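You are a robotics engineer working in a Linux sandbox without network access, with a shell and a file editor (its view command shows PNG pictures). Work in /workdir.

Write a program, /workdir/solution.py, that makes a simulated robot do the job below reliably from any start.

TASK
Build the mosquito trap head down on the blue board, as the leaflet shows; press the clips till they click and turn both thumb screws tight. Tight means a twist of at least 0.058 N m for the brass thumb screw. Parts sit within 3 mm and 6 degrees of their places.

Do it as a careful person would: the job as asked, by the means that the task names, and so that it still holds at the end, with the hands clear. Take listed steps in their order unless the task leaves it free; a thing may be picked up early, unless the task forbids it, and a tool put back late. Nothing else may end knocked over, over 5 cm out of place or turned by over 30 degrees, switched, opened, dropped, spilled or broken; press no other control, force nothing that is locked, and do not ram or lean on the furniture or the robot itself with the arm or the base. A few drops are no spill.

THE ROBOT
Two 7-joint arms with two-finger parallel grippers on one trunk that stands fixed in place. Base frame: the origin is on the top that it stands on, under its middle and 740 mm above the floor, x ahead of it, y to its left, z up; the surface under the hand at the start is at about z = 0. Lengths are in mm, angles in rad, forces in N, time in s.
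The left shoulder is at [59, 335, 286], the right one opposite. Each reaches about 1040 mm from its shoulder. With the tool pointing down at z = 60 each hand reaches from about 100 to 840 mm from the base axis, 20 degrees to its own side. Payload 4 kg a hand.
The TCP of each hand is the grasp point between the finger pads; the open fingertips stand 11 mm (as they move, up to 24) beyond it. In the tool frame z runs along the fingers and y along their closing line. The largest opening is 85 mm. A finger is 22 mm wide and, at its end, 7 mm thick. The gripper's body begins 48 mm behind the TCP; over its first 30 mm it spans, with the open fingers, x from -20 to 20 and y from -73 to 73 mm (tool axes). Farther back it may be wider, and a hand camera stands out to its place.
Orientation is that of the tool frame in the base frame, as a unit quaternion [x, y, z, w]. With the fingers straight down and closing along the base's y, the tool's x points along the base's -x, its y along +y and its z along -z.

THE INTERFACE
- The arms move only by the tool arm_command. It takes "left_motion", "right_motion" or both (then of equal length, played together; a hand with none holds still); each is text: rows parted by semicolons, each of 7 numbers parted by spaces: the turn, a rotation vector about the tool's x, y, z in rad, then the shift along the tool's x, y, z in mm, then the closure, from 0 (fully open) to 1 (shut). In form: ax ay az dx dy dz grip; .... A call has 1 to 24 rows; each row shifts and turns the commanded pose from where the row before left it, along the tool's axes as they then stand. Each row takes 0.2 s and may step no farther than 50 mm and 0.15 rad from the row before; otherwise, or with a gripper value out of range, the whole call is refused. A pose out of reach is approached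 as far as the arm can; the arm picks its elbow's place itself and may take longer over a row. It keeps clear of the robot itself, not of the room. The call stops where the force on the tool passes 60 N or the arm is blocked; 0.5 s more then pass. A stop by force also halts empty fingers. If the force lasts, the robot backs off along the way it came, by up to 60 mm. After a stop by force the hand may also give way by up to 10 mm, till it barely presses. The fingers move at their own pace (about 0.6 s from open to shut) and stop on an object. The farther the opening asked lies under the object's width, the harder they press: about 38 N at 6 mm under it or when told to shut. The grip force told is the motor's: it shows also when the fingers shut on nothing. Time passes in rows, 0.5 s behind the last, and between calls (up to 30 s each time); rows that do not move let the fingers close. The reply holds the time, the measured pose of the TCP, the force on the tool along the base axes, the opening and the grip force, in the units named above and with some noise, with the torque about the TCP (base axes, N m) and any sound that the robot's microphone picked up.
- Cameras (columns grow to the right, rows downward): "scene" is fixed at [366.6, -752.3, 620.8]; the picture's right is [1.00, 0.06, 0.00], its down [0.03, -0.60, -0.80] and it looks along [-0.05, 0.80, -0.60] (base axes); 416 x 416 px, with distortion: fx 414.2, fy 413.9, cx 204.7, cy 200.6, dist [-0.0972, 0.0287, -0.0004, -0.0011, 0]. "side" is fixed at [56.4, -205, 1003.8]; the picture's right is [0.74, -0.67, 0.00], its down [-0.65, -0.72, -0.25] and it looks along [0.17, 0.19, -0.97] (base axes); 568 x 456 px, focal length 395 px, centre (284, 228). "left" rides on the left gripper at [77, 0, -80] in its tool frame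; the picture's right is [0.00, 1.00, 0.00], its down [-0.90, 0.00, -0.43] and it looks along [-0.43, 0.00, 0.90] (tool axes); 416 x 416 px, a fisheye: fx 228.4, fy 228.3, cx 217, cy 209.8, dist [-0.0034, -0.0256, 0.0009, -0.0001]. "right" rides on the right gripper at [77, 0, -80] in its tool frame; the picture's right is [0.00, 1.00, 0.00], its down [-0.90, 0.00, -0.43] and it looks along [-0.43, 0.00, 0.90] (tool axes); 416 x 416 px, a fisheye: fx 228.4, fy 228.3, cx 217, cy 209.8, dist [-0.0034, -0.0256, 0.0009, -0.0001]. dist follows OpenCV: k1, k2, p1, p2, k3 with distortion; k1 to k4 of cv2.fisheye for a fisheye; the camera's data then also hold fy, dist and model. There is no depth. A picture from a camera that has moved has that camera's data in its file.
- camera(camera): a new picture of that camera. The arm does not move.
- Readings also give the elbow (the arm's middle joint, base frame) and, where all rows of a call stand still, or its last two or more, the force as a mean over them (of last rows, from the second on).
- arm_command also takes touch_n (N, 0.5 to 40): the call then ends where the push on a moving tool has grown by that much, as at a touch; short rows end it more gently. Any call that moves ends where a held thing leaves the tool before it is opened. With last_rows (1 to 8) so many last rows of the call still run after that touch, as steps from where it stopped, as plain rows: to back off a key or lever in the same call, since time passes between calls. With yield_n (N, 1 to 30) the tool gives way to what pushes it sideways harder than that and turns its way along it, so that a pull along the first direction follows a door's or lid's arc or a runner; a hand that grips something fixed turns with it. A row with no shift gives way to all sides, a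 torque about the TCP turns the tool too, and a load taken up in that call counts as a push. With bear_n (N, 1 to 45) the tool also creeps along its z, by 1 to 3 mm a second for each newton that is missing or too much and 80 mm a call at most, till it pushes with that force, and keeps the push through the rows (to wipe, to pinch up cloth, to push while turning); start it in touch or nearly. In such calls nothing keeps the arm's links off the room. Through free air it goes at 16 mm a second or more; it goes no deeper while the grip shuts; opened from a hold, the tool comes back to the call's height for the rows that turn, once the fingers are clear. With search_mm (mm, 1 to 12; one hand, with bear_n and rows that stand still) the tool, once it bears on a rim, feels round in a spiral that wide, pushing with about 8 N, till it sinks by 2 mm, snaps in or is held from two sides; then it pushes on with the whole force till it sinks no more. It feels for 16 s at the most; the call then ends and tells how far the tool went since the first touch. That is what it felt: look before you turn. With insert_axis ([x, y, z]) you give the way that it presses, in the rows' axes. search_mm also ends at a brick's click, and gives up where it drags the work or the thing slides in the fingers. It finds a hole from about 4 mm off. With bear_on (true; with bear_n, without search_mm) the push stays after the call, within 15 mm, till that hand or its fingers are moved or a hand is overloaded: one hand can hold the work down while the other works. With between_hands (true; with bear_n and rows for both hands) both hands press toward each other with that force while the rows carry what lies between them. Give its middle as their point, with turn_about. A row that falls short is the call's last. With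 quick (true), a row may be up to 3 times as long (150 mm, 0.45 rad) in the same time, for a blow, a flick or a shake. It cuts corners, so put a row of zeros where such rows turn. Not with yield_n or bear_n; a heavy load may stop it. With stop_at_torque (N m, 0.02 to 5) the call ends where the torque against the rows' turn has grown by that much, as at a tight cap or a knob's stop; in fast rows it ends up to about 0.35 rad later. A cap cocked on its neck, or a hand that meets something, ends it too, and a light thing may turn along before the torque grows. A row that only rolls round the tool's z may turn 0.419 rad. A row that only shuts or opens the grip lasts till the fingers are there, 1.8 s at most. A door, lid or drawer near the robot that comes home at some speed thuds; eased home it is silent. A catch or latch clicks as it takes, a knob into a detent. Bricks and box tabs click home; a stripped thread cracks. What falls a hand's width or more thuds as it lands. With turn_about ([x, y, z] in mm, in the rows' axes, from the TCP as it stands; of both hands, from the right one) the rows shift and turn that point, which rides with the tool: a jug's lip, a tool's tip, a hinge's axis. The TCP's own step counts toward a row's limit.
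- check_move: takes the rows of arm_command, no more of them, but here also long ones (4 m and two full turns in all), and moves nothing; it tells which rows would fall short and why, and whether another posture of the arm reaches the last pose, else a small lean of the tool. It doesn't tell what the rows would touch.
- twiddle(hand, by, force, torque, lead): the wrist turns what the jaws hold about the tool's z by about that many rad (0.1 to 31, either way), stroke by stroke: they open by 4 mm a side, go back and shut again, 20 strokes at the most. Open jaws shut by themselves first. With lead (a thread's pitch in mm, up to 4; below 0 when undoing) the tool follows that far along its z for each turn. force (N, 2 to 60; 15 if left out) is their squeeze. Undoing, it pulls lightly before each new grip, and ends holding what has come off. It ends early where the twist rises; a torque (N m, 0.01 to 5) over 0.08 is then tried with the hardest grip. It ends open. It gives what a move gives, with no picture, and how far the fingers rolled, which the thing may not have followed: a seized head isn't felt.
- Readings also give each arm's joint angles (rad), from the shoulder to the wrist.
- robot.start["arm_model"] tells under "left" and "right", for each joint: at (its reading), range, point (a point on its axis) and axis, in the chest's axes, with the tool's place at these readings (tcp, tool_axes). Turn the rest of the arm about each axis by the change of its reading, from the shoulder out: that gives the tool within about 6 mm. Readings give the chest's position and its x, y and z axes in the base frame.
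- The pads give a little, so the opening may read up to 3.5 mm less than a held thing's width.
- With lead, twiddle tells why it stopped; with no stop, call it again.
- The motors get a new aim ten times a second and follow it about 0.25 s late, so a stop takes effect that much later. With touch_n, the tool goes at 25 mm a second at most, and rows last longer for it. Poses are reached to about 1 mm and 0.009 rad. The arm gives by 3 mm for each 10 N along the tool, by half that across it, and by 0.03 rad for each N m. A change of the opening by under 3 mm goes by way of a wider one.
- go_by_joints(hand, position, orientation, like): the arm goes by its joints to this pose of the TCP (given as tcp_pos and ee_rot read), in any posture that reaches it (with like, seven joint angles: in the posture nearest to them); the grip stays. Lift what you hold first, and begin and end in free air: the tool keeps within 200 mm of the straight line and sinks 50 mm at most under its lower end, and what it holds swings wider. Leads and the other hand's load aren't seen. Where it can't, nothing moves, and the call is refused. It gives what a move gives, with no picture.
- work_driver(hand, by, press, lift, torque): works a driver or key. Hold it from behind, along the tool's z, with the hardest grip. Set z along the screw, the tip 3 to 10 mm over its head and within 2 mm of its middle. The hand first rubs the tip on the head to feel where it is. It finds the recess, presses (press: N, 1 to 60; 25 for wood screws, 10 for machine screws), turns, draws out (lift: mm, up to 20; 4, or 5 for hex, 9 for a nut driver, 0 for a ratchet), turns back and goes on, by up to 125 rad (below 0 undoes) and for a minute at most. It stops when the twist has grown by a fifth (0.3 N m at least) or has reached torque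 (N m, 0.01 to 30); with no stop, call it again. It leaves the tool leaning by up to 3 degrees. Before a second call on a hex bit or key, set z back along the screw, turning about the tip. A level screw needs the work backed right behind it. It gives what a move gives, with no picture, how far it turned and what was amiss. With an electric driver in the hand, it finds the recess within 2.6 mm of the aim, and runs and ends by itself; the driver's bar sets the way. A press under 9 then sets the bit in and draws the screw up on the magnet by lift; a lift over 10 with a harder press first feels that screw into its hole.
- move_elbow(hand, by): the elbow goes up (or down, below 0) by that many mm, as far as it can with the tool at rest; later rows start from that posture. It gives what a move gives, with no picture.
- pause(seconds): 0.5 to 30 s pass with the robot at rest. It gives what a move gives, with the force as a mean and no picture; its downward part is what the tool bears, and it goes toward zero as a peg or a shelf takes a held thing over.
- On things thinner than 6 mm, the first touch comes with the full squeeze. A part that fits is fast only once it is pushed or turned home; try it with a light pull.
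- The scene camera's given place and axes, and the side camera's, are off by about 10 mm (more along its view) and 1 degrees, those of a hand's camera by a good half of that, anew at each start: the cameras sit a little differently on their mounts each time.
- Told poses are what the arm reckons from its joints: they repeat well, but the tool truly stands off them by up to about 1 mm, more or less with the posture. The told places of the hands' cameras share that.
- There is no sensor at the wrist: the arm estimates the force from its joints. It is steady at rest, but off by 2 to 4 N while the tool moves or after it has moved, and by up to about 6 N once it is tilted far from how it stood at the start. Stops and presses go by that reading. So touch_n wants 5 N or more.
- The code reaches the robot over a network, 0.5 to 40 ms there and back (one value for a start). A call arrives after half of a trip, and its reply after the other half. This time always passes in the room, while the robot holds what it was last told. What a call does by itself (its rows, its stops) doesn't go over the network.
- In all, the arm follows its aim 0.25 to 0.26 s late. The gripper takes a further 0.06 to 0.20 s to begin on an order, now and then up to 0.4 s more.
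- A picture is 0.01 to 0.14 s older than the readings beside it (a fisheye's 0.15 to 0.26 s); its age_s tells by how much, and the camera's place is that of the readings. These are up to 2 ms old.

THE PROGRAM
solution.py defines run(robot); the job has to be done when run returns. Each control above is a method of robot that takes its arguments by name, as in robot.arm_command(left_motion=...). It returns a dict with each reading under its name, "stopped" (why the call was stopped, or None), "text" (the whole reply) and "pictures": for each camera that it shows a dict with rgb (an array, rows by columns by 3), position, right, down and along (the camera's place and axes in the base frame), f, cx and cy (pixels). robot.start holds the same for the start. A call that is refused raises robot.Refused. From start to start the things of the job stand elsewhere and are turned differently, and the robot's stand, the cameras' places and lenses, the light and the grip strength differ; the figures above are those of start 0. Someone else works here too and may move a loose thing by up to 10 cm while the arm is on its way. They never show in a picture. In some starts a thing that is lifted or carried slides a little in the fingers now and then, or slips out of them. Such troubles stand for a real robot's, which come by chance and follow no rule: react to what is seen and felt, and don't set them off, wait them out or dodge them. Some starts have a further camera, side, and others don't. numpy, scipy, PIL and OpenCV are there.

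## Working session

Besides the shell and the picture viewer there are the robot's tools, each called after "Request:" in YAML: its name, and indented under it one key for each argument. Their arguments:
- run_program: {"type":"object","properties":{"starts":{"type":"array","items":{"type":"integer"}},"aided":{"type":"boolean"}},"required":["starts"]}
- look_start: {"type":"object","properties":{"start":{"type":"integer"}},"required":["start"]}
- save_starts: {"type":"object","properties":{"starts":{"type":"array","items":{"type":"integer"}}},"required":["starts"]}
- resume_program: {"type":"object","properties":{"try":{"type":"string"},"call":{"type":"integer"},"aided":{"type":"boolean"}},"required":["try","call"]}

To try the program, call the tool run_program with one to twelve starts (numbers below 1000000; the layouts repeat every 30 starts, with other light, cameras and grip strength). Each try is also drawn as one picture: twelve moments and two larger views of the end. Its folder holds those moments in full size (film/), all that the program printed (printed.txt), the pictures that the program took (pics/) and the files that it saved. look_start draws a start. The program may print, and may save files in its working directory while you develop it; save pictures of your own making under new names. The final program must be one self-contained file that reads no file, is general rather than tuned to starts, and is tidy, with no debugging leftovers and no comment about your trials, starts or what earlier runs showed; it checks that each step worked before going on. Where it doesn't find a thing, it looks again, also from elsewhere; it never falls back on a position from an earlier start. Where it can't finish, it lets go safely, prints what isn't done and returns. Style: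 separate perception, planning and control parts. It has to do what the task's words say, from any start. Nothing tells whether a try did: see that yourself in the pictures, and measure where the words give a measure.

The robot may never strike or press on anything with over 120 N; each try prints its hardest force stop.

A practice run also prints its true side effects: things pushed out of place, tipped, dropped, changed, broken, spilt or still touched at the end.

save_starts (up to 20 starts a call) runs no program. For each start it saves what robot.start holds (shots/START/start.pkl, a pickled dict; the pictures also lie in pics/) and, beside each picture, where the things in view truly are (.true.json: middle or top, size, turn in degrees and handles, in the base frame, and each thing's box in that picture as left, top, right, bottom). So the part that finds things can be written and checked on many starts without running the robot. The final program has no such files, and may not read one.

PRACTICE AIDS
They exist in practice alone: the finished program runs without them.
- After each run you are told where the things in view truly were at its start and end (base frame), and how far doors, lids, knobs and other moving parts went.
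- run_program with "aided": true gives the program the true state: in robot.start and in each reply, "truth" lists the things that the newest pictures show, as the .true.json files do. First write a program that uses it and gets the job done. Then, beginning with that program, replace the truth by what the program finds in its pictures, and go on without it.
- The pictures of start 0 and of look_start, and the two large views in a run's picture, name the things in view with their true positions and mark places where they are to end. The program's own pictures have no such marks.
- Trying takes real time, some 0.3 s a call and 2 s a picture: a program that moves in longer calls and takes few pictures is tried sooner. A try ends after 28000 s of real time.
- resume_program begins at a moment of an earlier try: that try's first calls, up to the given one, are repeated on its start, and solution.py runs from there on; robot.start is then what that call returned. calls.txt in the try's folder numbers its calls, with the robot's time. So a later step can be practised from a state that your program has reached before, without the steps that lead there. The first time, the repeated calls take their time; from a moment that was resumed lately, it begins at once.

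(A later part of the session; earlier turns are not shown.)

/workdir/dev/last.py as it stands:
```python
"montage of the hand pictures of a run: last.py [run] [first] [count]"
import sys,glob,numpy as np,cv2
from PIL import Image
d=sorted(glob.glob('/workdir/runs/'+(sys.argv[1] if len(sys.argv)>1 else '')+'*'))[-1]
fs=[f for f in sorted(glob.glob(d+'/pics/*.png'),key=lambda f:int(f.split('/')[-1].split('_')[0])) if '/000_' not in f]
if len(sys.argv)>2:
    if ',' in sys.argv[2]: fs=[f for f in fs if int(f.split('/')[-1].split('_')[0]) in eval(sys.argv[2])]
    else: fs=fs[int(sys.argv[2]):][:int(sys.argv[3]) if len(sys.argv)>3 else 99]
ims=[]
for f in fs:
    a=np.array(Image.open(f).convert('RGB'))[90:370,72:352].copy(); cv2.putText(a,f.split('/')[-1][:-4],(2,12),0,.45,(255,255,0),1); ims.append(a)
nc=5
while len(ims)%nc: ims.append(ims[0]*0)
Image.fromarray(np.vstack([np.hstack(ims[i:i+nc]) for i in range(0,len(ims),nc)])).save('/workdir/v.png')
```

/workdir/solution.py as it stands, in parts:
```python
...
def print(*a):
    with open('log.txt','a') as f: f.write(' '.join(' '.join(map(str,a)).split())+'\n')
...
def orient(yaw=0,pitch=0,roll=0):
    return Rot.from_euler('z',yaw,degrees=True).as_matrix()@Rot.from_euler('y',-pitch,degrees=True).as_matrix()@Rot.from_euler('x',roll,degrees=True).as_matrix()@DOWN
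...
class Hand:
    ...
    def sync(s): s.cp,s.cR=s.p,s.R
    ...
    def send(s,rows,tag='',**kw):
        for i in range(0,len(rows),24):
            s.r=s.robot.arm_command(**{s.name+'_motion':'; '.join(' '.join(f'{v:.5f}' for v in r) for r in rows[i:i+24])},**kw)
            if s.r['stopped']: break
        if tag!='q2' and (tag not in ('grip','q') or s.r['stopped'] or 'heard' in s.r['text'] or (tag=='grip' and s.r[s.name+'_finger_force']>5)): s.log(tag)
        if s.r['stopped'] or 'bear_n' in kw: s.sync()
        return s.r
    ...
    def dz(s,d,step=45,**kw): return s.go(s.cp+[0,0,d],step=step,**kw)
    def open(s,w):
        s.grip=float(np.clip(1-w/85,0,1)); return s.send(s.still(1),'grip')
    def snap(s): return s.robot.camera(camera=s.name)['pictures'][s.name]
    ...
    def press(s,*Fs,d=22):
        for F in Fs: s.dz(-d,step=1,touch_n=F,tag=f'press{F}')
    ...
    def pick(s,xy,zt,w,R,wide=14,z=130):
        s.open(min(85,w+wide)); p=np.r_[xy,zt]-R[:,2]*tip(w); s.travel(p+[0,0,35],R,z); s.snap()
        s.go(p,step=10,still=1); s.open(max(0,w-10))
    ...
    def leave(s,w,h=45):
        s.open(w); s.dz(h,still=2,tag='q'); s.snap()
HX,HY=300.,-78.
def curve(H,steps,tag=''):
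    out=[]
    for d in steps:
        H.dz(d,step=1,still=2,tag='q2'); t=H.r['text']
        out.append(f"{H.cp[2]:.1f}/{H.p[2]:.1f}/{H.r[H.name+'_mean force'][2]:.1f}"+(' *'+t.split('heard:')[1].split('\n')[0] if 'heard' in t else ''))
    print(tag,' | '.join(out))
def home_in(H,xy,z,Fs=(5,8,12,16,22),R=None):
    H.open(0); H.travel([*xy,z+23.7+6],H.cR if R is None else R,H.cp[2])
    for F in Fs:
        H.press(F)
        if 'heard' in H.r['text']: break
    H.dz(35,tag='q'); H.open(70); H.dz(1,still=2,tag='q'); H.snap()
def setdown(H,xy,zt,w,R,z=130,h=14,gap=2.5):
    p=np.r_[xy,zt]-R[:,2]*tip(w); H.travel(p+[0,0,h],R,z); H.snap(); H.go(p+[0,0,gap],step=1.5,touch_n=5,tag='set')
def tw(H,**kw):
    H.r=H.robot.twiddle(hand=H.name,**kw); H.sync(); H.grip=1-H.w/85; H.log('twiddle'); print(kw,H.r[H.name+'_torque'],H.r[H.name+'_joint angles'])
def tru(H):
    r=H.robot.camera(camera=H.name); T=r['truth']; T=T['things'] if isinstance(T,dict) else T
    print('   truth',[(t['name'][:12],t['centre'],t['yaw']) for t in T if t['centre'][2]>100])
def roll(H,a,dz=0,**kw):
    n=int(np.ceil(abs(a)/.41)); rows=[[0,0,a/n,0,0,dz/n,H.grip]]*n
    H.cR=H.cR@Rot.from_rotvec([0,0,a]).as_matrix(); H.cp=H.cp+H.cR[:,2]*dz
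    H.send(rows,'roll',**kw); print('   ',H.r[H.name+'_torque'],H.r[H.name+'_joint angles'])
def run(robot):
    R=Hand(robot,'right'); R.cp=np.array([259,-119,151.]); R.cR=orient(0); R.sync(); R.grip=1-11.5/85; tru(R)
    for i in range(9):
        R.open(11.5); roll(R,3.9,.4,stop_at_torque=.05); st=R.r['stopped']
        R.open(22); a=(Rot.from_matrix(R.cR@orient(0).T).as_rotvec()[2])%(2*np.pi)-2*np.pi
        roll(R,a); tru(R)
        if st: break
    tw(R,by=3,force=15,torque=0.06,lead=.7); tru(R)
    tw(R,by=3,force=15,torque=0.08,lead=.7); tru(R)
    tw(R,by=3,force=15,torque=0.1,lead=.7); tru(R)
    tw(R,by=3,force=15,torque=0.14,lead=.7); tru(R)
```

```bash
cd /workdir; cat runs/014_start0/log.txt; cat runs/014_start0/printed.txt
```

```text
truth [('funnel cover', [300.0, -79.0, 125.0], -90.0), ('brass thumb ', [260.0, -120.0, 122.0], -90.0), ('trap leaflet', [634.0, 23.0, 133.0], -91.0)]
247.2 r grip [ 259.5 -119.5 151.1] e [0. 0. 0.] [0. 0. 0.] F [-0.2 0. 1.4] w 14.0 9.5 el -314
250.6 r roll [ 259.6 -119.6 151.1] e [ 0.1 -0.1 0.4] [ 0. -0.2 -0.2] F [ 0.6 -0.3 0.3] w 14.0 9.7 el -100
[-0.1, 0.08, 0.02] [1.881, 0.583, 1.543, 2.255, -0.712, 1.004, -0.668]
255.0 r roll [ 259.6 -119.2 151.3] e [0.1 0.3 0.6] [ 0.1 -0.2 0.1] F [-0.9 -0.1 0.7] w 22.1 0.1 el -376
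[-0.09, -0.14, 0.04] [-0.159, 0.576, -1.351, 2.197, 0.714, 0.941, 1.52]
truth [('funnel cover', [299.0, -79.0, 125.0], -90.0), ('brass thumb ', [259.0, -120.0, 121.0], 47.0), ('trap leaflet', [634.0, 23.0, 133.0], -91.0)]
255.9 r grip [ 259.6 -119.4 151.4] e [0.1 0.1 0.7] [ 0. -0.2 0.1] F [-1. -1.3 1. ] w 13.7 7.1 el -374
256.8 r roll [ 259. -119.5 150.1] e [-0.5 0. -0.2] [ -0.6 -0.6 -150.2] F [0.8 0.3 2.2] w 13.7 9.6 el -354 ['stopped in row 2 (right hand): the torque grew by the amount asked; the commanded pose is now the measured one']
[-0.12, 0.09, -0.09] [-0.087, 0.463, -1.185, 2.199, 0.585, 0.853, 1.433]
258.4 r roll [ 259. -119.1 150.6] e [0. 0.4 0.5] [ 0.1 -0. 0.3] F [-0.4 1.3 0.2] w 22.1 0.1 el -363
[-0.24, -0.04, 0.02] [-0.119, 0.506, -1.257, 2.197, 0.639, 0.887, 1.611]
truth [('funnel cover', [299.0, -79.0, 125.0], -90.0), ('brass thumb ', [259.0, -120.0, 121.0], 32.0), ('trap leaflet', [634.0, 23.0, 133.0], -91.0)]
267.3 r twiddle [ 258.7 -119.2 150.1] e [0. 0. 0.] [0. 0. 0.] F [-0.6 1.7 0.9] w 21.6 0.1 el -291 ['fingers rolled: 3.002', 'strokes: 2']
{'by': 3, 'force': 15, 'torque': 0.06, 'lead': 0.7} [-0.29, -0.08, 0.08] [0.499, 0.229, -0.367, 2.215, 0.126, 0.721, -0.812]
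truth [('funnel cover', [299.0, -79.0, 125.0], -90.0), ('brass thumb ', [259.0, -120.0, 121.0], -140.0), ('trap leaflet', [634.0, 23.0, 133.0], -91.0)]
284.4 r twiddle [ 258.9 -119. 149.6] e [0. 0. 0.] [0. 0. 0.] F [0. 1. 0.2] w 21.6 0.0 el -279 ['fingers rolled: 3.002', 'strokes: 3']
{'by': 3, 'force': 15, 'torque': 0.08, 'lead': 0.7} [-0.24, 0.07, -0.15] [0.674, 0.216, -0.162, 2.217, 0.056, 0.721, -1.634]
truth [('funnel cover', [299.0, -79.0, 125.0], -90.0), ('brass thumb ', [259.0, -120.0, 121.0], 49.0), ('trap leaflet', [634.0, 23.0, 133.0], -91.0)]
301.1 r twiddle [ 259. -119.4 149.2] e [0. 0. 0.] [0. 0. 0.] F [-0.9 2.1 -0.8] w 21.6 0.1 el -268 ['fingers rolled: 3.002', 'strokes: 2']
{'by': 3, 'force': 15, 'torque': 0.1, 'lead': 0.7} [-0.36, -0.11, 0.09] [0.833, 0.208, 0.028, 2.225, -0.009, 0.714, -2.471]
truth [('funnel cover', [299.0, -79.0, 125.0], -90.0), ('brass thumb ', [259.0, -120.0, 120.0], -123.0), ('trap leaflet', [634.0, 23.0, 133.0], -91.0)]
324.3 r twiddle [ 259.2 -120.2 148.6] e [0. 0. 0.] [0. 0. 0.] F [-0.3 1.7 0.7] w 21.6 0.0 el -269 ['fingers rolled: 3.002', 'strokes: 3']
{'by': 3, 'force': 15, 'torque': 0.14, 'lead': 0.7} [-0.19, 0.02, 0.08] [0.82, 0.211, 0.023, 2.224, -0.016, 0.717, -2.321]
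truth [('funnel cover', [299.0, -79.0, 125.0], -90.0), ('brass thumb ', [259.0, -120.0, 120.0], 65.0), ('trap leaflet', [634.0, 23.0, 133.0], -91.0)]
```

```bash
cd /workdir; tail -2 runs/014_start0/calls.txt; python - <<'EOF'
s=open('solution.py').read()
s=s[:s.index('def run(robot)')]+'''def run(robot):
    R=Hand(robot,'right'); R.grip=1-22/85
    a=(Rot.from_matrix(R.cR@orient(0).T).as_rotvec()[2])%(2*np.pi)-2*np.pi
    roll(R,a); tru(R); last=None
    for i in range(10):
        g=1-11.5/85; o=1-22/85; a=.41
        rows=[[0]*6+[g]]+[[0,0,a,0,0,.04,g]]*10+[[0]*6+[o]]+[[0,0,-a,0,0,0,o]]*10
        R.cp=R.cp+R.cR[:,2]*.4; R.send(rows,'stroke')
        r=robot.camera(camera='right'); T=r['truth']; T=T['things'] if isinstance(T,dict) else T
        t=[t for t in T if t['centre'][2]>100 and 'screw' in t['name']][0]
        d=None if last is None else (last-t['yaw'])%360; last=t['yaw']; print('   ',t['centre'],t['yaw'],d)
        if d is not None and not 200<d<260: break
    for tq in (.06,.08,.1,.14):
        tw(R,by=3,force=15,torque=tq,lead=.7); tru(R)
'''
open('solution.py','w').write(s)
EOF
```

```text
198 324.3 s twiddle
199 324.3 s camera
```

Request:
resume_program:
  try: "014_start0"
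  call: 199
  aided: true

```text
start 0: the program ran to its end; ended at 417 s after 22 calls; force stops 0; side effects: none; picture: runs/015_start0/film.png
truly, at the start (base frame, mm): small square fan middle [360.0, 312.0, 20.0], turned -90.0 degrees; funnel cover middle [280.0, -238.0, 42.0], turned -90.0 degrees; lithium cell middle [248.0, 152.0, 21.0], turned -90.0 degrees; round led disc middle [330.0, 169.0, 22.0], turned -90.0 degrees; purple light dome middle [470.0, 42.0, 25.0], turned -90.0 degrees; side post middle [265.0, 232.0, 30.0], turned -90.0 degrees; side post middle [265.0, 277.0, 30.0], turned -90.0 degrees; fan housing middle [445.0, 212.0, 31.0], turned -90.0 degrees; brass thumb screw middle [475.0, -18.0, 31.0], turned -90.0 degrees; brass thumb screw middle [475.0, -68.0, 31.0], turned -90.0 degrees; grey catch cage middle [435.0, -178.0, 41.0], turned -90.0 degrees; studded bottom plate middle [435.0, -321.0, 22.0], turned -90.0 degrees; rubber foot middle [238.0, -333.0, 19.0], turned -90.0 degrees; rubber foot middle [272.0, -369.0, 19.0], turned -90.0 degrees; rubber foot middle [306.0, -333.0, 19.0], turned -90.0 degrees; rubber foot middle [340.0, -369.0, 19.0], turned -90.0 degrees
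truly, at the end (base frame, mm): small square fan middle [300.0, -79.0, 89.0], turned -90.0 degrees; funnel cover middle [300.0, -79.0, 125.0], turned -90.0 degrees; side post middle [299.0, -125.0, 59.0], turned -90.0 degrees; side post middle [299.0, -33.0, 59.0], turned -90.0 degrees; fan housing middle [299.0, -79.0, 88.0], turned -90.0 degrees; brass thumb screw middle [475.0, -18.0, 31.0], turned -90.0 degrees; brass thumb screw middle [259.0, -120.0, 117.0], turned -108.0 degrees; grey catch cage middle [435.0, -178.0, 41.0], turned -90.0 degrees; studded bottom plate middle [435.0, -321.0, 22.0], turned -90.0 degrees; rubber foot middle [238.0, -333.0, 19.0], turned -90.0 degrees; rubber foot middle [272.0, -369.0, 19.0], turned -90.0 degrees; rubber foot middle [306.0, -333.0, 19.0], turned -90.0 degrees; rubber foot middle [340.0, -369.0, 19.0], turned -90.0 degrees; lamp head middle [299.0, -79.0, 32.0], turned -90.0 degrees; blue work board middle [360.0, -3.0, 13.0], turned -90.0 degrees; trap leaflet middle [634.0, 23.0, 133.0], turned -91.0 degrees
```

```bash
cd /workdir; sed "s/, ('trap leaflet.*//" runs/015_start0/log.txt; cat runs/015_start0/printed.txt
```

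```text
328.5 r roll [ 259.4 -120.1 149.5] e [0.2 0. 0.7] [ 0.4 -0.1 -0. ] F [-1.4 0.9 0.4] w 21.6 0.0 el -397
[-0.2, -0.19, 0.1] [-0.175, 0.86, -1.62, 2.199, 0.935, 1.206, 1.22]
truth [('funnel cover', [299.0, -79.0, 125.0], -90.0), ('brass thumb ', [259.0, -120.0, 120.0], 65.0)
335.7 r stroke [ 259.7 -119.5 148.9] e [0.5 0.6 0.5] [ 0.3 -0.1 -0.1] F [-1.7 1.4 0.8] w 22.1 0.0 el -395
[259.0, -120.0, 119.0] -158.0 None
342.9 r stroke [ 259.7 -120.1 149. ] e [0.5 0. 1. ] [ 0. -0.2 -0.3] F [-0.4 0.3 0.9] w 22.1 0.0 el -395
[259.0, -120.0, 119.0] -36.0 238.0
350.1 r stroke [ 259.9 -120. 149.8] e [0.7 0.1 2.2] [ 0.3 -0.2 -0.3] F [-1.6 1.2 1.3] w 22.1 0.0 el -395
[259.0, -120.0, 118.0] 89.0 235.0
357.9 r stroke [ 259.3 -119.9 149.1] e [0.1 0.2 1.9] [ 0. -0.1 -0.2] F [-0.9 1.3 -0.3] w 22.1 0.1 el -395
[259.0, -120.0, 118.0] -132.0 221.0
364.9 r stroke [ 259.6 -119.3 149.6] e [0.4 0.8 2.8] [ 0.4 -0.1 -0.3] F [-0.4 0.5 0.3] w 22.1 0.0 el -396
[259.0, -120.0, 117.0] -2.0 230.0
372.3 r stroke [ 258.5 -119.4 149.4] e [-0.7 0.7 3. ] [ 0. -0.2 -0.2] F [-0.3 0.7 0.3] w 22.4 0.1 el -393
[259.0, -120.0, 117.0] -91.0 89.0
383.0 r twiddle [ 258.7 -119.5 149.3] e [0. 0. 0.] [0. 0. 0.] F [-0.4 1.9 0.3] w 21.6 0.0 el -394 ['fingers rolled: 0.0', 'strokes: 2', 'stopped: the twist at the wrist rose to the torque asked for']
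{'by': 3, 'force': 15, 'torque': 0.06, 'lead': 0.7} [-0.38, -0.08, 0.01] [-0.168, 0.848, -1.607, 2.197, 0.93, 1.199, 1.211]
truth [('funnel cover', [300.0, -79.0, 125.0], -90.0), ('brass thumb ', [259.0, -120.0, 117.0], -93.0)
394.0 r twiddle [ 258.8 -119.5 149.2] e [0. 0. 0.] [0. 0. 0.] F [-0.7 2. -0.1] w 21.3 0.0 el -394 ['fingers rolled: 0.017', 'strokes: 2', 'stopped: the twist at the wrist rose to the torque asked for']
{'by': 3, 'force': 15, 'torque': 0.08, 'lead': 0.7} [-0.45, -0.11, 0.09] [-0.169, 0.84, -1.6, 2.197, 0.925, 1.189, 1.201]
truth [('funnel cover', [300.0, -79.0, 125.0], -90.0), ('brass thumb ', [259.0, -120.0, 117.0], -101.0)
405.0 r twiddle [ 258.7 -119.5 149.2] e [0. 0. 0.] [0. 0. 0.] F [-0.4 1.1 0.1] w 20.4 0.1 el -394 ['fingers rolled: 0.0', 'strokes: 2', 'stopped: the twist at the wrist rose to the torque asked for']
{'by': 3, 'force': 15, 'torque': 0.1, 'lead': 0.7} [-0.13, -0.14, -0.01] [-0.171, 0.833, -1.595, 2.197, 0.92, 1.182, 1.194]
truth [('funnel cover', [300.0, -79.0, 125.0], -90.0), ('brass thumb ', [259.0, -120.0, 117.0], -106.0)
416.6 r twiddle [ 258.4 -119.5 149.1] e [0. 0. 0.] [0. 0. 0.] F [-0.6 2. -1.1] w 21.3 0.1 el -394 ['fingers rolled: 0.035', 'strokes: 2', 'stopped: the twist at the wrist rose to the torque asked for']
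{'by': 3, 'force': 15, 'torque': 0.14, 'lead': 0.7} [-0.35, 0.05, 0.03] [-0.175, 0.815, -1.58, 2.199, 0.908, 1.161, 1.159]
truth [('funnel cover', [300.0, -79.0, 125.0], -90.0), ('brass thumb ', [259.0, -120.0, 117.0], -108.0)
```

```bash
cd /workdir; tail -1 runs/015_start0/calls.txt; python - <<'EOF'
s=open('solution.py').read()
s=s[:s.index('def run(robot)')]+'''def run(robot):
    R=Hand(robot,'right'); R.grip=1-22/85; O=orient(0)
    tw(R,by=1,force=15,torque=.2,lead=.8); tru(R)
    R.dz(50); R.r=robot.move_elbow(hand="right",by=60); R.sync()
    print('cage')
    R.pick([435,-178-53.75],56,2.5,O,wide=18,z=200); setdown(R,[HX-.5,HY-.7-53.75],56+97.5,2.5,O,z=215,h=20,gap=2); R.leave(20,30); tru(R)
    home_in(R,[HX,HY-53.75],170,Fs=(5,8,12)); tru(R)
    home_in(R,[HX,HY+53.75],170,Fs=(5,8,12)); tru(R)
    print('plate')
    R.pick([435,-321],22.5,34,O,z=230); setdown(R,[HX-.5,HY-.7],22.5+150.5,34,O,z=230,h=20,gap=2); R.leave(50,30); tru(R)
    home_in(R,[HX,HY],184,Fs=(5,8,12,16)); tru(R)
    print('feet'); O=orient(0,-20)
    R.pick([238,-333],17.5,16,O,z=230); setdown(R,[HX-37.5,HY-37.7],17.5+158.5,16,O,z=230,h=16,gap=6); curve(R,[-1]*8,'foot'); R.leave(30,30); tru(R)
    home_in(R,[HX-37.5,HY-37.7],186,Fs=(5,8,12,16),R=orient(0)); tru(R)
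    O=orient(0)
    R.pick([340,-369],16,16,O,z=230); setdown(R,[HX+36.5,HY+36.3],16+158.5,16,O,z=230,h=16,gap=4); R.leave(30,30); tru(R)
    home_in(R,[HX+36.5,HY+36.3],188,Fs=(5,8,12,16),R=orient(0)); tru(R)
'''
s=s.replace("if t['centre'][2]>100])","if t['centre'][2]>100 and t['centre'][0]<500])")
open('solution.py','w').write(s)
EOF
```

```text
221 416.6 s camera
```

Request:
resume_program:
  try: "015_start0"
  call: 221
  aided: true

```text
start 0: the program ran to its end; ended at 605 s after 113 calls; force stops 0; side effects: ml head tipped; picture: runs/016_start0/film.png
truly, at the start (base frame, mm): small square fan middle [360.0, 312.0, 20.0], turned -90.0 degrees; funnel cover middle [280.0, -238.0, 42.0], turned -90.0 degrees; lithium cell middle [248.0, 152.0, 21.0], turned -90.0 degrees; round led disc middle [330.0, 169.0, 22.0], turned -90.0 degrees; purple light dome middle [470.0, 42.0, 25.0], turned -90.0 degrees; side post middle [265.0, 232.0, 30.0], turned -90.0 degrees; side post middle [265.0, 277.0, 30.0], turned -90.0 degrees; fan housing middle [445.0, 212.0, 31.0], turned -90.0 degrees; brass thumb screw middle [475.0, -18.0, 31.0], turned -90.0 degrees; brass thumb screw middle [475.0, -68.0, 31.0], turned -90.0 degrees; grey catch cage middle [435.0, -178.0, 41.0], turned -90.0 degrees; studded bottom plate middle [435.0, -321.0, 22.0], turned -90.0 degrees; rubber foot middle [238.0, -333.0, 19.0], turned -90.0 degrees; rubber foot middle [272.0, -369.0, 19.0], turned -90.0 degrees; rubber foot middle [306.0, -333.0, 19.0], turned -90.0 degrees; rubber foot middle [340.0, -369.0, 19.0], turned -90.0 degrees
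truly, at the end (base frame, mm): funnel cover middle [168.0, -92.0, 67.0], turned -81.0 degrees; purple light dome middle [240.0, -80.0, 67.0], turned -81.0 degrees; side post middle [240.0, -126.0, 67.0], turned -81.0 degrees; side post middle [225.0, -36.0, 67.0], turned -81.0 degrees; fan housing middle [204.0, -86.0, 67.0], turned -81.0 degrees; brass thumb screw middle [475.0, -18.0, 31.0], turned -90.0 degrees; brass thumb screw middle [182.0, -131.0, 26.0], turned -81.0 degrees; grey catch cage middle [301.0, -101.0, 86.0], turned 26.0 degrees; studded bottom plate middle [247.0, 5.0, 64.0], turned -78.0 degrees; rubber foot middle [229.0, -123.0, 101.0], turned -81.0 degrees; rubber foot middle [272.0, -369.0, 19.0], turned -90.0 degrees; rubber foot middle [306.0, -333.0, 19.0], turned -90.0 degrees; rubber foot middle [358.0, 30.0, 19.0], turned 73.0 degrees; lamp head middle [260.0, -77.0, 67.0], turned -81.0 degrees; blue work board middle [360.0, -3.0, 13.0], turned -90.0 degrees; trap leaflet middle [634.0, 23.0, 133.0], turned -91.0 degrees
```

```bash
cd /workdir; cat runs/016_start0/log.txt; cat runs/016_start0/printed.txt; python dev/last.py 016
```

```text
427.8 r twiddle [ 258.3 -119.4 149.2] e [0. 0. 0.] [0. 0. 0.] F [-0.6 1.4 -0.6] w 21.3 0.0 el -392 ['fingers rolled: 0.035', 'strokes: 2', 'stopped: the twist at the wrist rose to the torque asked for']
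{'by': 1, 'force': 15, 'torque': 0.2, 'lead': 0.8} [-0.28, -0.04, -0.1] [-0.176, 0.782, -1.552, 2.199, 0.887, 1.126, 1.073]
truth [('funnel cover', [300.0, -79.0, 125.0], -90.0), ('brass thumb ', [259.0, -120.0, 117.0], -109.0)]
429.5 r go [ 259.3 -119.5 199.1] e [ 1. -0.1 -0.1] [0. 0. 0.] F [-0.6 -0.2 -0.6] w 21.3 0.0 el -413
cage
434.3 r travel [ 434.7 -230.5 114.9] e [-0.3 1.2 -0.4] [0.1 0. 0. ] F [-0.4 1.7 0.9] w 21.3 0.0 el -496
435.8 r go [ 435.3 -230.6 79.5] e [ 0.3 1.2 -0.8] [0.1 0. 0. ] F [-0.7 1.6 0.7] w 21.3 0.1 el -492
436.9 r grip [ 435.4 -230.6 79.6] e [ 0.4 1.2 -0.7] [ 0.1 -0.1 0. ] F [-0.6 1.8 0.3] w 2.5 32.4 el -492
439.4 r travel [ 297.9 -131.9 200.3] e [-1.6 0.5 2.5] [0.5 0.6 0.3] F [ 1.1 -3.3 11.6] w 2.8 32.5 el -418
442.2 r set [ 298.6 -131.4 189. ] e [-0.9 1. 9.2] [0.5 0.5 0.3] F [0.2 0. 3.1] w 2.5 32.1 el -413 ['stopped in row 11']
truth [('funnel cover', [208.0, -77.0, 123.0], -90.0), ('grey catch c', [296.0, -77.0, 154.0], -90.0)]
445.2 r grip [ 298.2 -131.8 217.3] e [-0.4 -0.4 -1.7] [-0.3 -0.5 0.1] F [-1.4 2.2 -0.7] w 0.0 30.6 el -419
446.5 r travel [ 299.9 -132.5 198.8] e [-0.1 -0.8 -0.9] [-0.3 -0.5 0.1] F [-1.1 1.1 1.4] w 0.0 30.8 el -414
451.4 r press5 [ 300.5 -132.5 176.5] e [ 0.5 -0.8 -1.2] [-0.3 -0.5 0.1] F [-1.1 0.6 3.1] w 0.0 30.9 el -407
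456.3 r press8 [ 300.7 -132.1 154.4] e [ 0.7 -0.3 -1.3] [-0.3 -0.5 0.1] F [-0.8 0.8 0.9] w 0.0 30.2 el -397
461.2 r press12 [ 300.7 -132.4 132.8] e [ 0.7 -0.7 -0.9] [-0.3 -0.5 0.1] F [0.3 2.7 1.6] w 0.0 30.9 el -389
truth [('grey catch c', [305.0, -96.0, 101.0], 5.0)]
465.4 r grip [ 300.7 -132. 168.3] e [ 0.7 -0.2 -1.4] [-0.2 -0.6 -0. ] F [-0.2 0.1 -0.1] w 0.0 27.2 el -403
467.1 r travel [300. -24.1 197.8] e [ 0. 0.1 -1.9] [-0.2 -0.6 -0. ] F [-0.8 0. 0.4] w 0.0 27.6 el -316
472.0 r press5 [300.4 -24.6 175.4] e [ 0.4 -0.4 -2.3] [-0.2 -0.6 -0. ] F [-1.6 1.2 2.1] w 0.0 27.4 el -310
476.9 r press8 [300.2 -24.4 154.1] e [ 0.2 -0.1 -1.6] [-0.2 -0.5 -0. ] F [-0.6 1.6 2.3] w 0.0 27.4 el -302
481.8 r press12 [300.4 -24.3 131.9] e [ 0.4 -0.1 -1.8] [-0.2 -0.5 -0. ] F [-0.3 1.6 2.3] w 0.0 27.3 el -294
truth []
plate
489.8 r travel [ 434.8 -321.9 81.8] e [-0.2 -0.9 1.1] [-0.5 -0.5 -0.1] F [-1.4 2.1 0.5] w 48.4 0.2 el -564
491.3 r go [ 435.5 -321.7 45.8] e [ 0.5 -0.7 0.1] [-0.5 -0.5 -0.1] F [-0.5 1.5 1.6] w 48.4 0.0 el -562
492.2 r grip [ 435.4 -321.7 46.8] e [ 0.4 -0.7 1.1] [-0.5 -0.5 -0.1] F [-1.2 1.4 1.2] w 36.1 37.6 el -562
495.7 r travel [298.7 -78.5 214. ] e [-0.8 0.2 -2.2] [-0.5 -0.5 -0.1] F [-1.9 2. 1.7] w 36.1 38.2 el -365
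498.6 r set [298.9 -79.1 196.4] e [-0.6 -0.4 -1.8] [-0.5 -0.5 -0.1] F [-1. 0.4 -0.1] w 36.1 38.0 el -360
truth []
502.1 r grip [299. -78.3 226.5] e [-0.5 0.4 -1.7] [-0.5 -0.5 -0.1] F [ 0.5 0.5 -0.9] w 0.0 30.0 el -369
503.4 r travel [299.3 -77.5 211.4] e [-0.7 0.5 -2.3] [-0.5 -0.5 -0.1] F [-1.6 0.7 1. ] w 0.0 30.1 el -364
508.3 r press5 [299.2 -78.5 189.8] e [-0.8 -0.5 -1.9] [-0.5 -0.5 -0.1] F [-0.7 1.6 1.8] w 0.0 30.8 el -358
511.2 r press8 [300.1 -77.4 183.9] e [ 0.1 0.6 14.2] [-0.2 -0.9 -0.1] F [-0.6 3.4 2.9] w 0.0 30.8 el -355 ['stopped in row 12']
513.3 r press12 [300.2 -77.9 183.6] e [ 0.1 -0.5 21.7] [0.2 0.2 0. ] F [-1.1 3.6 3.9] w 0.0 30.5 el -357 ['stopped in row 8 ']
515.8 r press16 [302. -74.9 182.1] e [ 1.8 3. 20.5] [-0.2 -0.5 -0. ] F [-0.9 0.6 3.4] w 0.0 30.4 el -352 ['stopped in row 10']
truth []
feet
523.5 r travel [ 246. -333.1 74.8] e [-0.3 -0.1 -0.6] [ 0.2 -0.1 -0. ] F [-1.6 1.9 0.5] w 30.5 0.0 el -603
525.0 r go [ 245.6 -333. 40. ] e [-0.7 0. -0.4] [ 0.2 0. -0. ] F [-1.3 2.5 0.3] w 30.5 0.0 el -600
526.0 r grip [ 245.6 -333. 40. ] e [-0.7 0. -0.4] [ 0.2 -0.1 -0. ] F [-1.3 2.6 0.5] w 16.0 29.9 el -600
529.0 r travel [ 270.2 -115.6 214.7] e [-0.6 0.1 -0.2] [-0. 0. -0.1] F [-0.2 3.1 0.7] w 16.0 30.0 el -412
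531.0 r set [ 270.8 -115.5 204.9] e [-0. 0.2 0. ] [-0. 0. -0.1] F [0.2 2.6 0.8] w 16.0 29.4 el -411
foot 203.9/203.9/0.4 | 202.9/202.7/0.4 | 201.9/201.8/0.3 | 200.9/200.8/0.6 | 199.9/199.7/0.7 | 198.9/198.8/0.8 | 197.9/198.8/0.9 | 196.9/197.7/1.2
truth []
542.9 r grip [ 269.6 -115.8 226.8] e [-1.2 -0.1 -0.1] [-0. 0. -0.1] F [-2. 2.3 -0.8] w 0.0 30.4 el -413
544.6 r travel [ 261.7 -115.5 215.6] e [-0.8 0.2 -0.1] [-0.2 0.2 0. ] F [-0.3 0.7 1.8] w 0.0 30.5 el -395
549.5 r press5 [ 261.9 -115.8 193.9] e [-0.6 -0.1 0.2] [-0.1 0.2 0. ] F [-1.3 1.4 2.8] w 0.0 30.9 el -386
554.4 r press8 [ 261.9 -115.7 172. ] e [-0.6 0. 0.3] [-0.2 0.2 0. ] F [-1. 0.7 2.3] w 0.0 30.2 el -378
559.2 r press12 [ 262.1 -115.4 156.4] e [-0.4 0.3 6.7] [-0.2 -0.1 0. ] F [-2.8 0.5 3.3] w 0.0 31.0 el -368 ['stopped in row 21']
561.3 r press16 [ 262.3 -115.2 156. ] e [ 0.2 0.2 21.6] [ 0. -0.3 -0.1] F [-2.2 0.2 4.6] w 0.0 30.9 el -367 ['stopped in row 8 ']
truth [('rubber foot', [229.0, -123.0, 101.0], -81.0)]
569.2 r travel [ 338.8 -368.8 72.7] e [-1.2 0.2 -2.7] [0.5 0.5 0.2] F [-1.1 2.3 1.3] w 30.5 0.0 el -633
570.7 r go [ 339.2 -368.7 37.2] e [-0.8 0.3 -3.2] [0.5 0.5 0.2] F [0.1 2. 1.3] w 30.5 0.2 el -633
571.8 r grip [ 339.2 -368.7 37.2] e [-0.8 0.3 -3.2] [0.5 0.5 0.2] F [0.1 1.8 1.5] w 16.0 31.6 el -633
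575.5 r travel [337.1 -41.9 213.5] e [ 0.6 -0.2 -1.4] [0.5 0.5 0.3] F [-0.7 1.7 2.8] w 16.0 31.4 el -342
577.6 r set [336. -42.4 200.8] e [-0.5 -0.7 -2.1] [0.5 0.5 0.3] F [-1.2 1.2 2.3] w 16.0 32.2 el -340
578.5 r grip [336.5 -42.2 201.2] e [ 0. -0.5 -1.7] [0.5 0.5 0.3] F [-1.3 1.3 1.5] w 30.0 0.0 el -340 ['heard: thud']
truth [('rubber foot', [229.0, -123.0, 101.0], -81.0)]
580.8 r grip [336.8 -42.7 231.1] e [ 0.3 -1. -1.8] [0.5 0.5 0.3] F [-0.7 0.7 0.7] w 0.0 29.8 el -346
582.1 r travel [337. -42.6 216. ] e [ 0.5 -0.9 -1.7] [0.5 0.5 0.3] F [-0.7 0.7 1.9] w 0.0 30.4 el -343
587.0 r press5 [336.3 -42.3 193.9] e [-0.2 -0.6 -1.8] [0.3 0.5 0.3] F [-1.9 1.8 1.2] w 0.0 30.2 el -338
591.9 r press8 [336.2 -42.2 172.3] e [-0.3 -0.5 -1.4] [0.3 0.5 0.3] F [-1.6 1.4 1.6] w 0.0 30.3 el -333
596.8 r press12 [336.4 -42.1 149.9] e [-0.1 -0.4 -1.8] [0.3 0.5 0.3] F [-0.6 0.2 1.1] w 0.0 30.1 el -325
601.7 r press16 [335.7 -42. 128.4] e [-0.8 -0.3 -1.3] [0.3 0.5 0.3] F [-0.1 1.8 1.6] w 0.0 30.1 el -318
truth [('rubber foot', [229.0, -123.0, 101.0], -81.0)]
```

View /workdir/v.png

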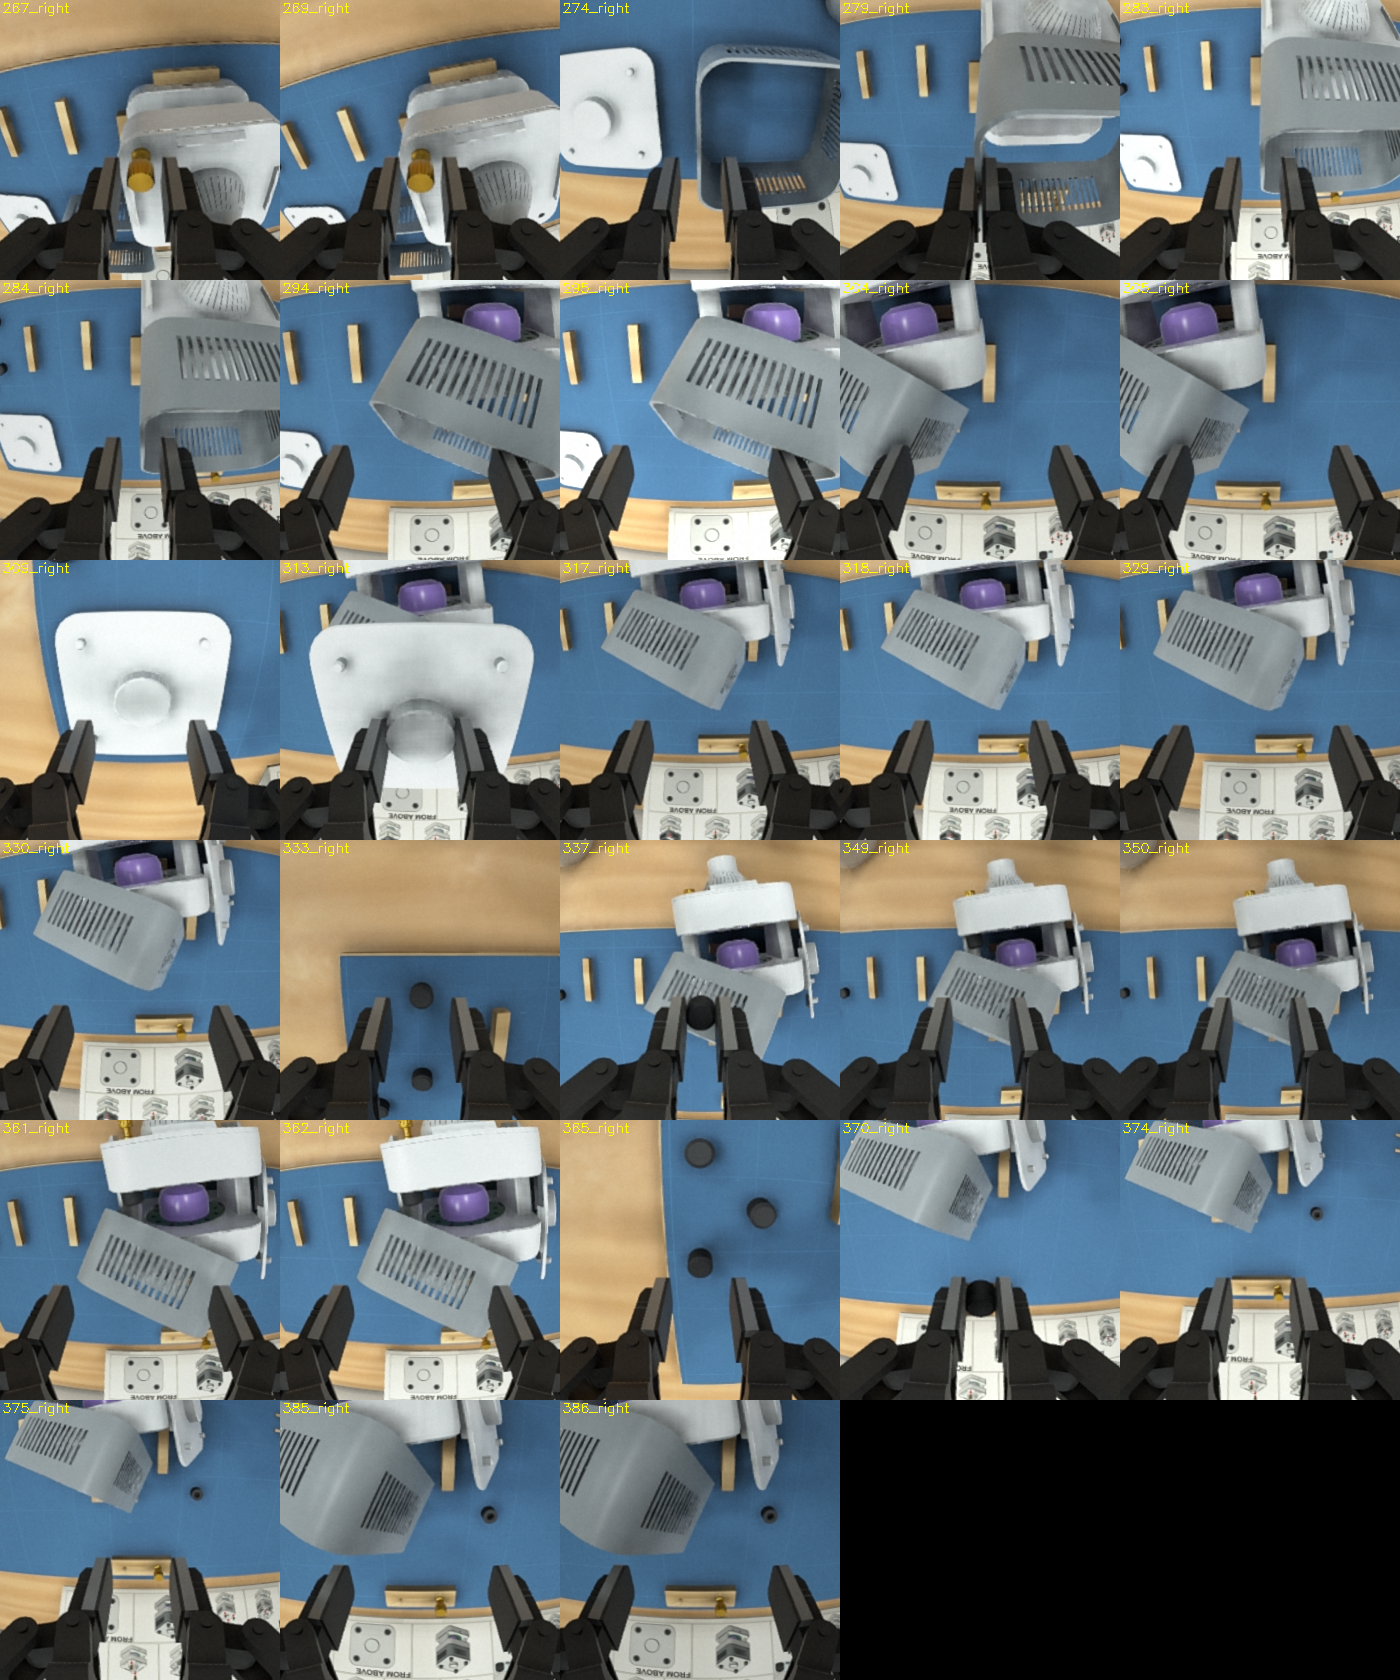

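```bash
cd /workdir; python - <<'EOF'
s=open('solution.py').read()
s=s[:s.index('def run(robot)')]+'''def run(robot):
    R=Hand(robot,'right'); R.grip=1-22/85; O=orient(0)
    R.dz(60)
    print('cage')
    R.pick([435,-178-53.75],56,2.5,O,wide=18,z=210); R.dz(165,still=2); R.snap(); setdown(R,[HX-.5,HY-.7-53.75],56+97.5,2.5,O,z=245,h=20,gap=2); R.leave(20,30); tru(R)
    home_in(R,[HX,HY-53.75],170,Fs=(5,8,12)); tru(R)
    home_in(R,[HX,HY+53.75],170,Fs=(5,8,12)); tru(R)
    print('plate')
    R.pick([435,-321],22.5,36,O,z=240); setdown(R,[HX-.5,HY-.7],22.5+150.5,36,O,z=240,h=20,gap=2); R.leave(50,30); tru(R)
    home_in(R,[HX,HY],184,Fs=(5,8,12,16)); tru(R)
    print('feet'); O=orient(0,-20)
    R.pick([238,-333],17.5,16,O,z=240); setdown(R,[HX-37.5,HY-37.7],17.5+158.5,16,O,z=240,h=16,gap=6); curve(R,[-1]*8,'foot'); R.leave(30,30); tru(R)
    home_in(R,[HX-37.5,HY-37.7],186,Fs=(5,8,12,16),R=orient(0)); tru(R)
    O=orient(0)
    R.pick([340,-369],16,16,O,z=240); setdown(R,[HX+36.5,HY+36.3],16+158.5,16,O,z=240,h=16,gap=4); R.leave(30,30); tru(R)
    home_in(R,[HX+36.5,HY+36.3],188,Fs=(5,8,12,16),R=orient(0)); tru(R)
'''
s=s.replace("H.press(F)\n","H.press(F,d=18)\n        if not H.r['stopped']: raise SystemExit\n").replace("H.dz(35,tag='q'); H.open(70); H.dz(1,still=2,tag='q'); H.snap()","H.dz(35,tag='q'); H.open(70); H.dz(1,still=2,tag='q')").replace("H.open(w); s.dz(h,still=2,tag='q'); s.snap()","XX")
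open('solution.py','w').write(s)
EOF
```

```text
(no output)
```

Request:
resume_program:
  try: "015_start0"
  call: 221
  aided: true

```text
start 0: the program ran to its end; ended at 534 s after 97 calls; force stops 0; side effects: none; picture: runs/017_start0/film.png
truly, at the start (base frame, mm): small square fan middle [360.0, 312.0, 20.0], turned -90.0 degrees; funnel cover middle [280.0, -238.0, 42.0], turned -90.0 degrees; lithium cell middle [248.0, 152.0, 21.0], turned -90.0 degrees; round led disc middle [330.0, 169.0, 22.0], turned -90.0 degrees; purple light dome middle [470.0, 42.0, 25.0], turned -90.0 degrees; side post middle [265.0, 232.0, 30.0], turned -90.0 degrees; side post middle [265.0, 277.0, 30.0], turned -90.0 degrees; fan housing middle [445.0, 212.0, 31.0], turned -90.0 degrees; brass thumb screw middle [475.0, -18.0, 31.0], turned -90.0 degrees; brass thumb screw middle [475.0, -68.0, 31.0], turned -90.0 degrees; grey catch cage middle [435.0, -178.0, 41.0], turned -90.0 degrees; studded bottom plate middle [435.0, -321.0, 22.0], turned -90.0 degrees; rubber foot middle [238.0, -333.0, 19.0], turned -90.0 degrees; rubber foot middle [272.0, -369.0, 19.0], turned -90.0 degrees; rubber foot middle [306.0, -333.0, 19.0], turned -90.0 degrees; rubber foot middle [340.0, -369.0, 19.0], turned -90.0 degrees
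truly, at the end (base frame, mm): funnel cover middle [300.0, -79.0, 125.0], turned -90.0 degrees; side post middle [299.0, -124.0, 59.0], turned -90.0 degrees; side post middle [299.0, -32.0, 59.0], turned -90.0 degrees; fan housing middle [299.0, -78.0, 88.0], turned -90.0 degrees; brass thumb screw middle [475.0, -18.0, 31.0], turned -90.0 degrees; grey catch cage middle [300.0, -79.0, 139.0], turned -90.0 degrees; studded bottom plate middle [300.0, -79.0, 173.0], turned -90.0 degrees; rubber foot middle [263.0, -116.0, 178.0], turned -90.0 degrees; rubber foot middle [272.0, -369.0, 19.0], turned -90.0 degrees; rubber foot middle [306.0, -333.0, 19.0], turned -90.0 degrees; rubber foot middle [337.0, -42.0, 178.0], turned -93.0 degrees; lamp head middle [299.0, -78.0, 32.0], turned -90.0 degrees; blue work board middle [360.0, -3.0, 13.0], turned -90.0 degrees; trap leaflet middle [634.0, 23.0, 133.0], turned -91.0 degrees
```

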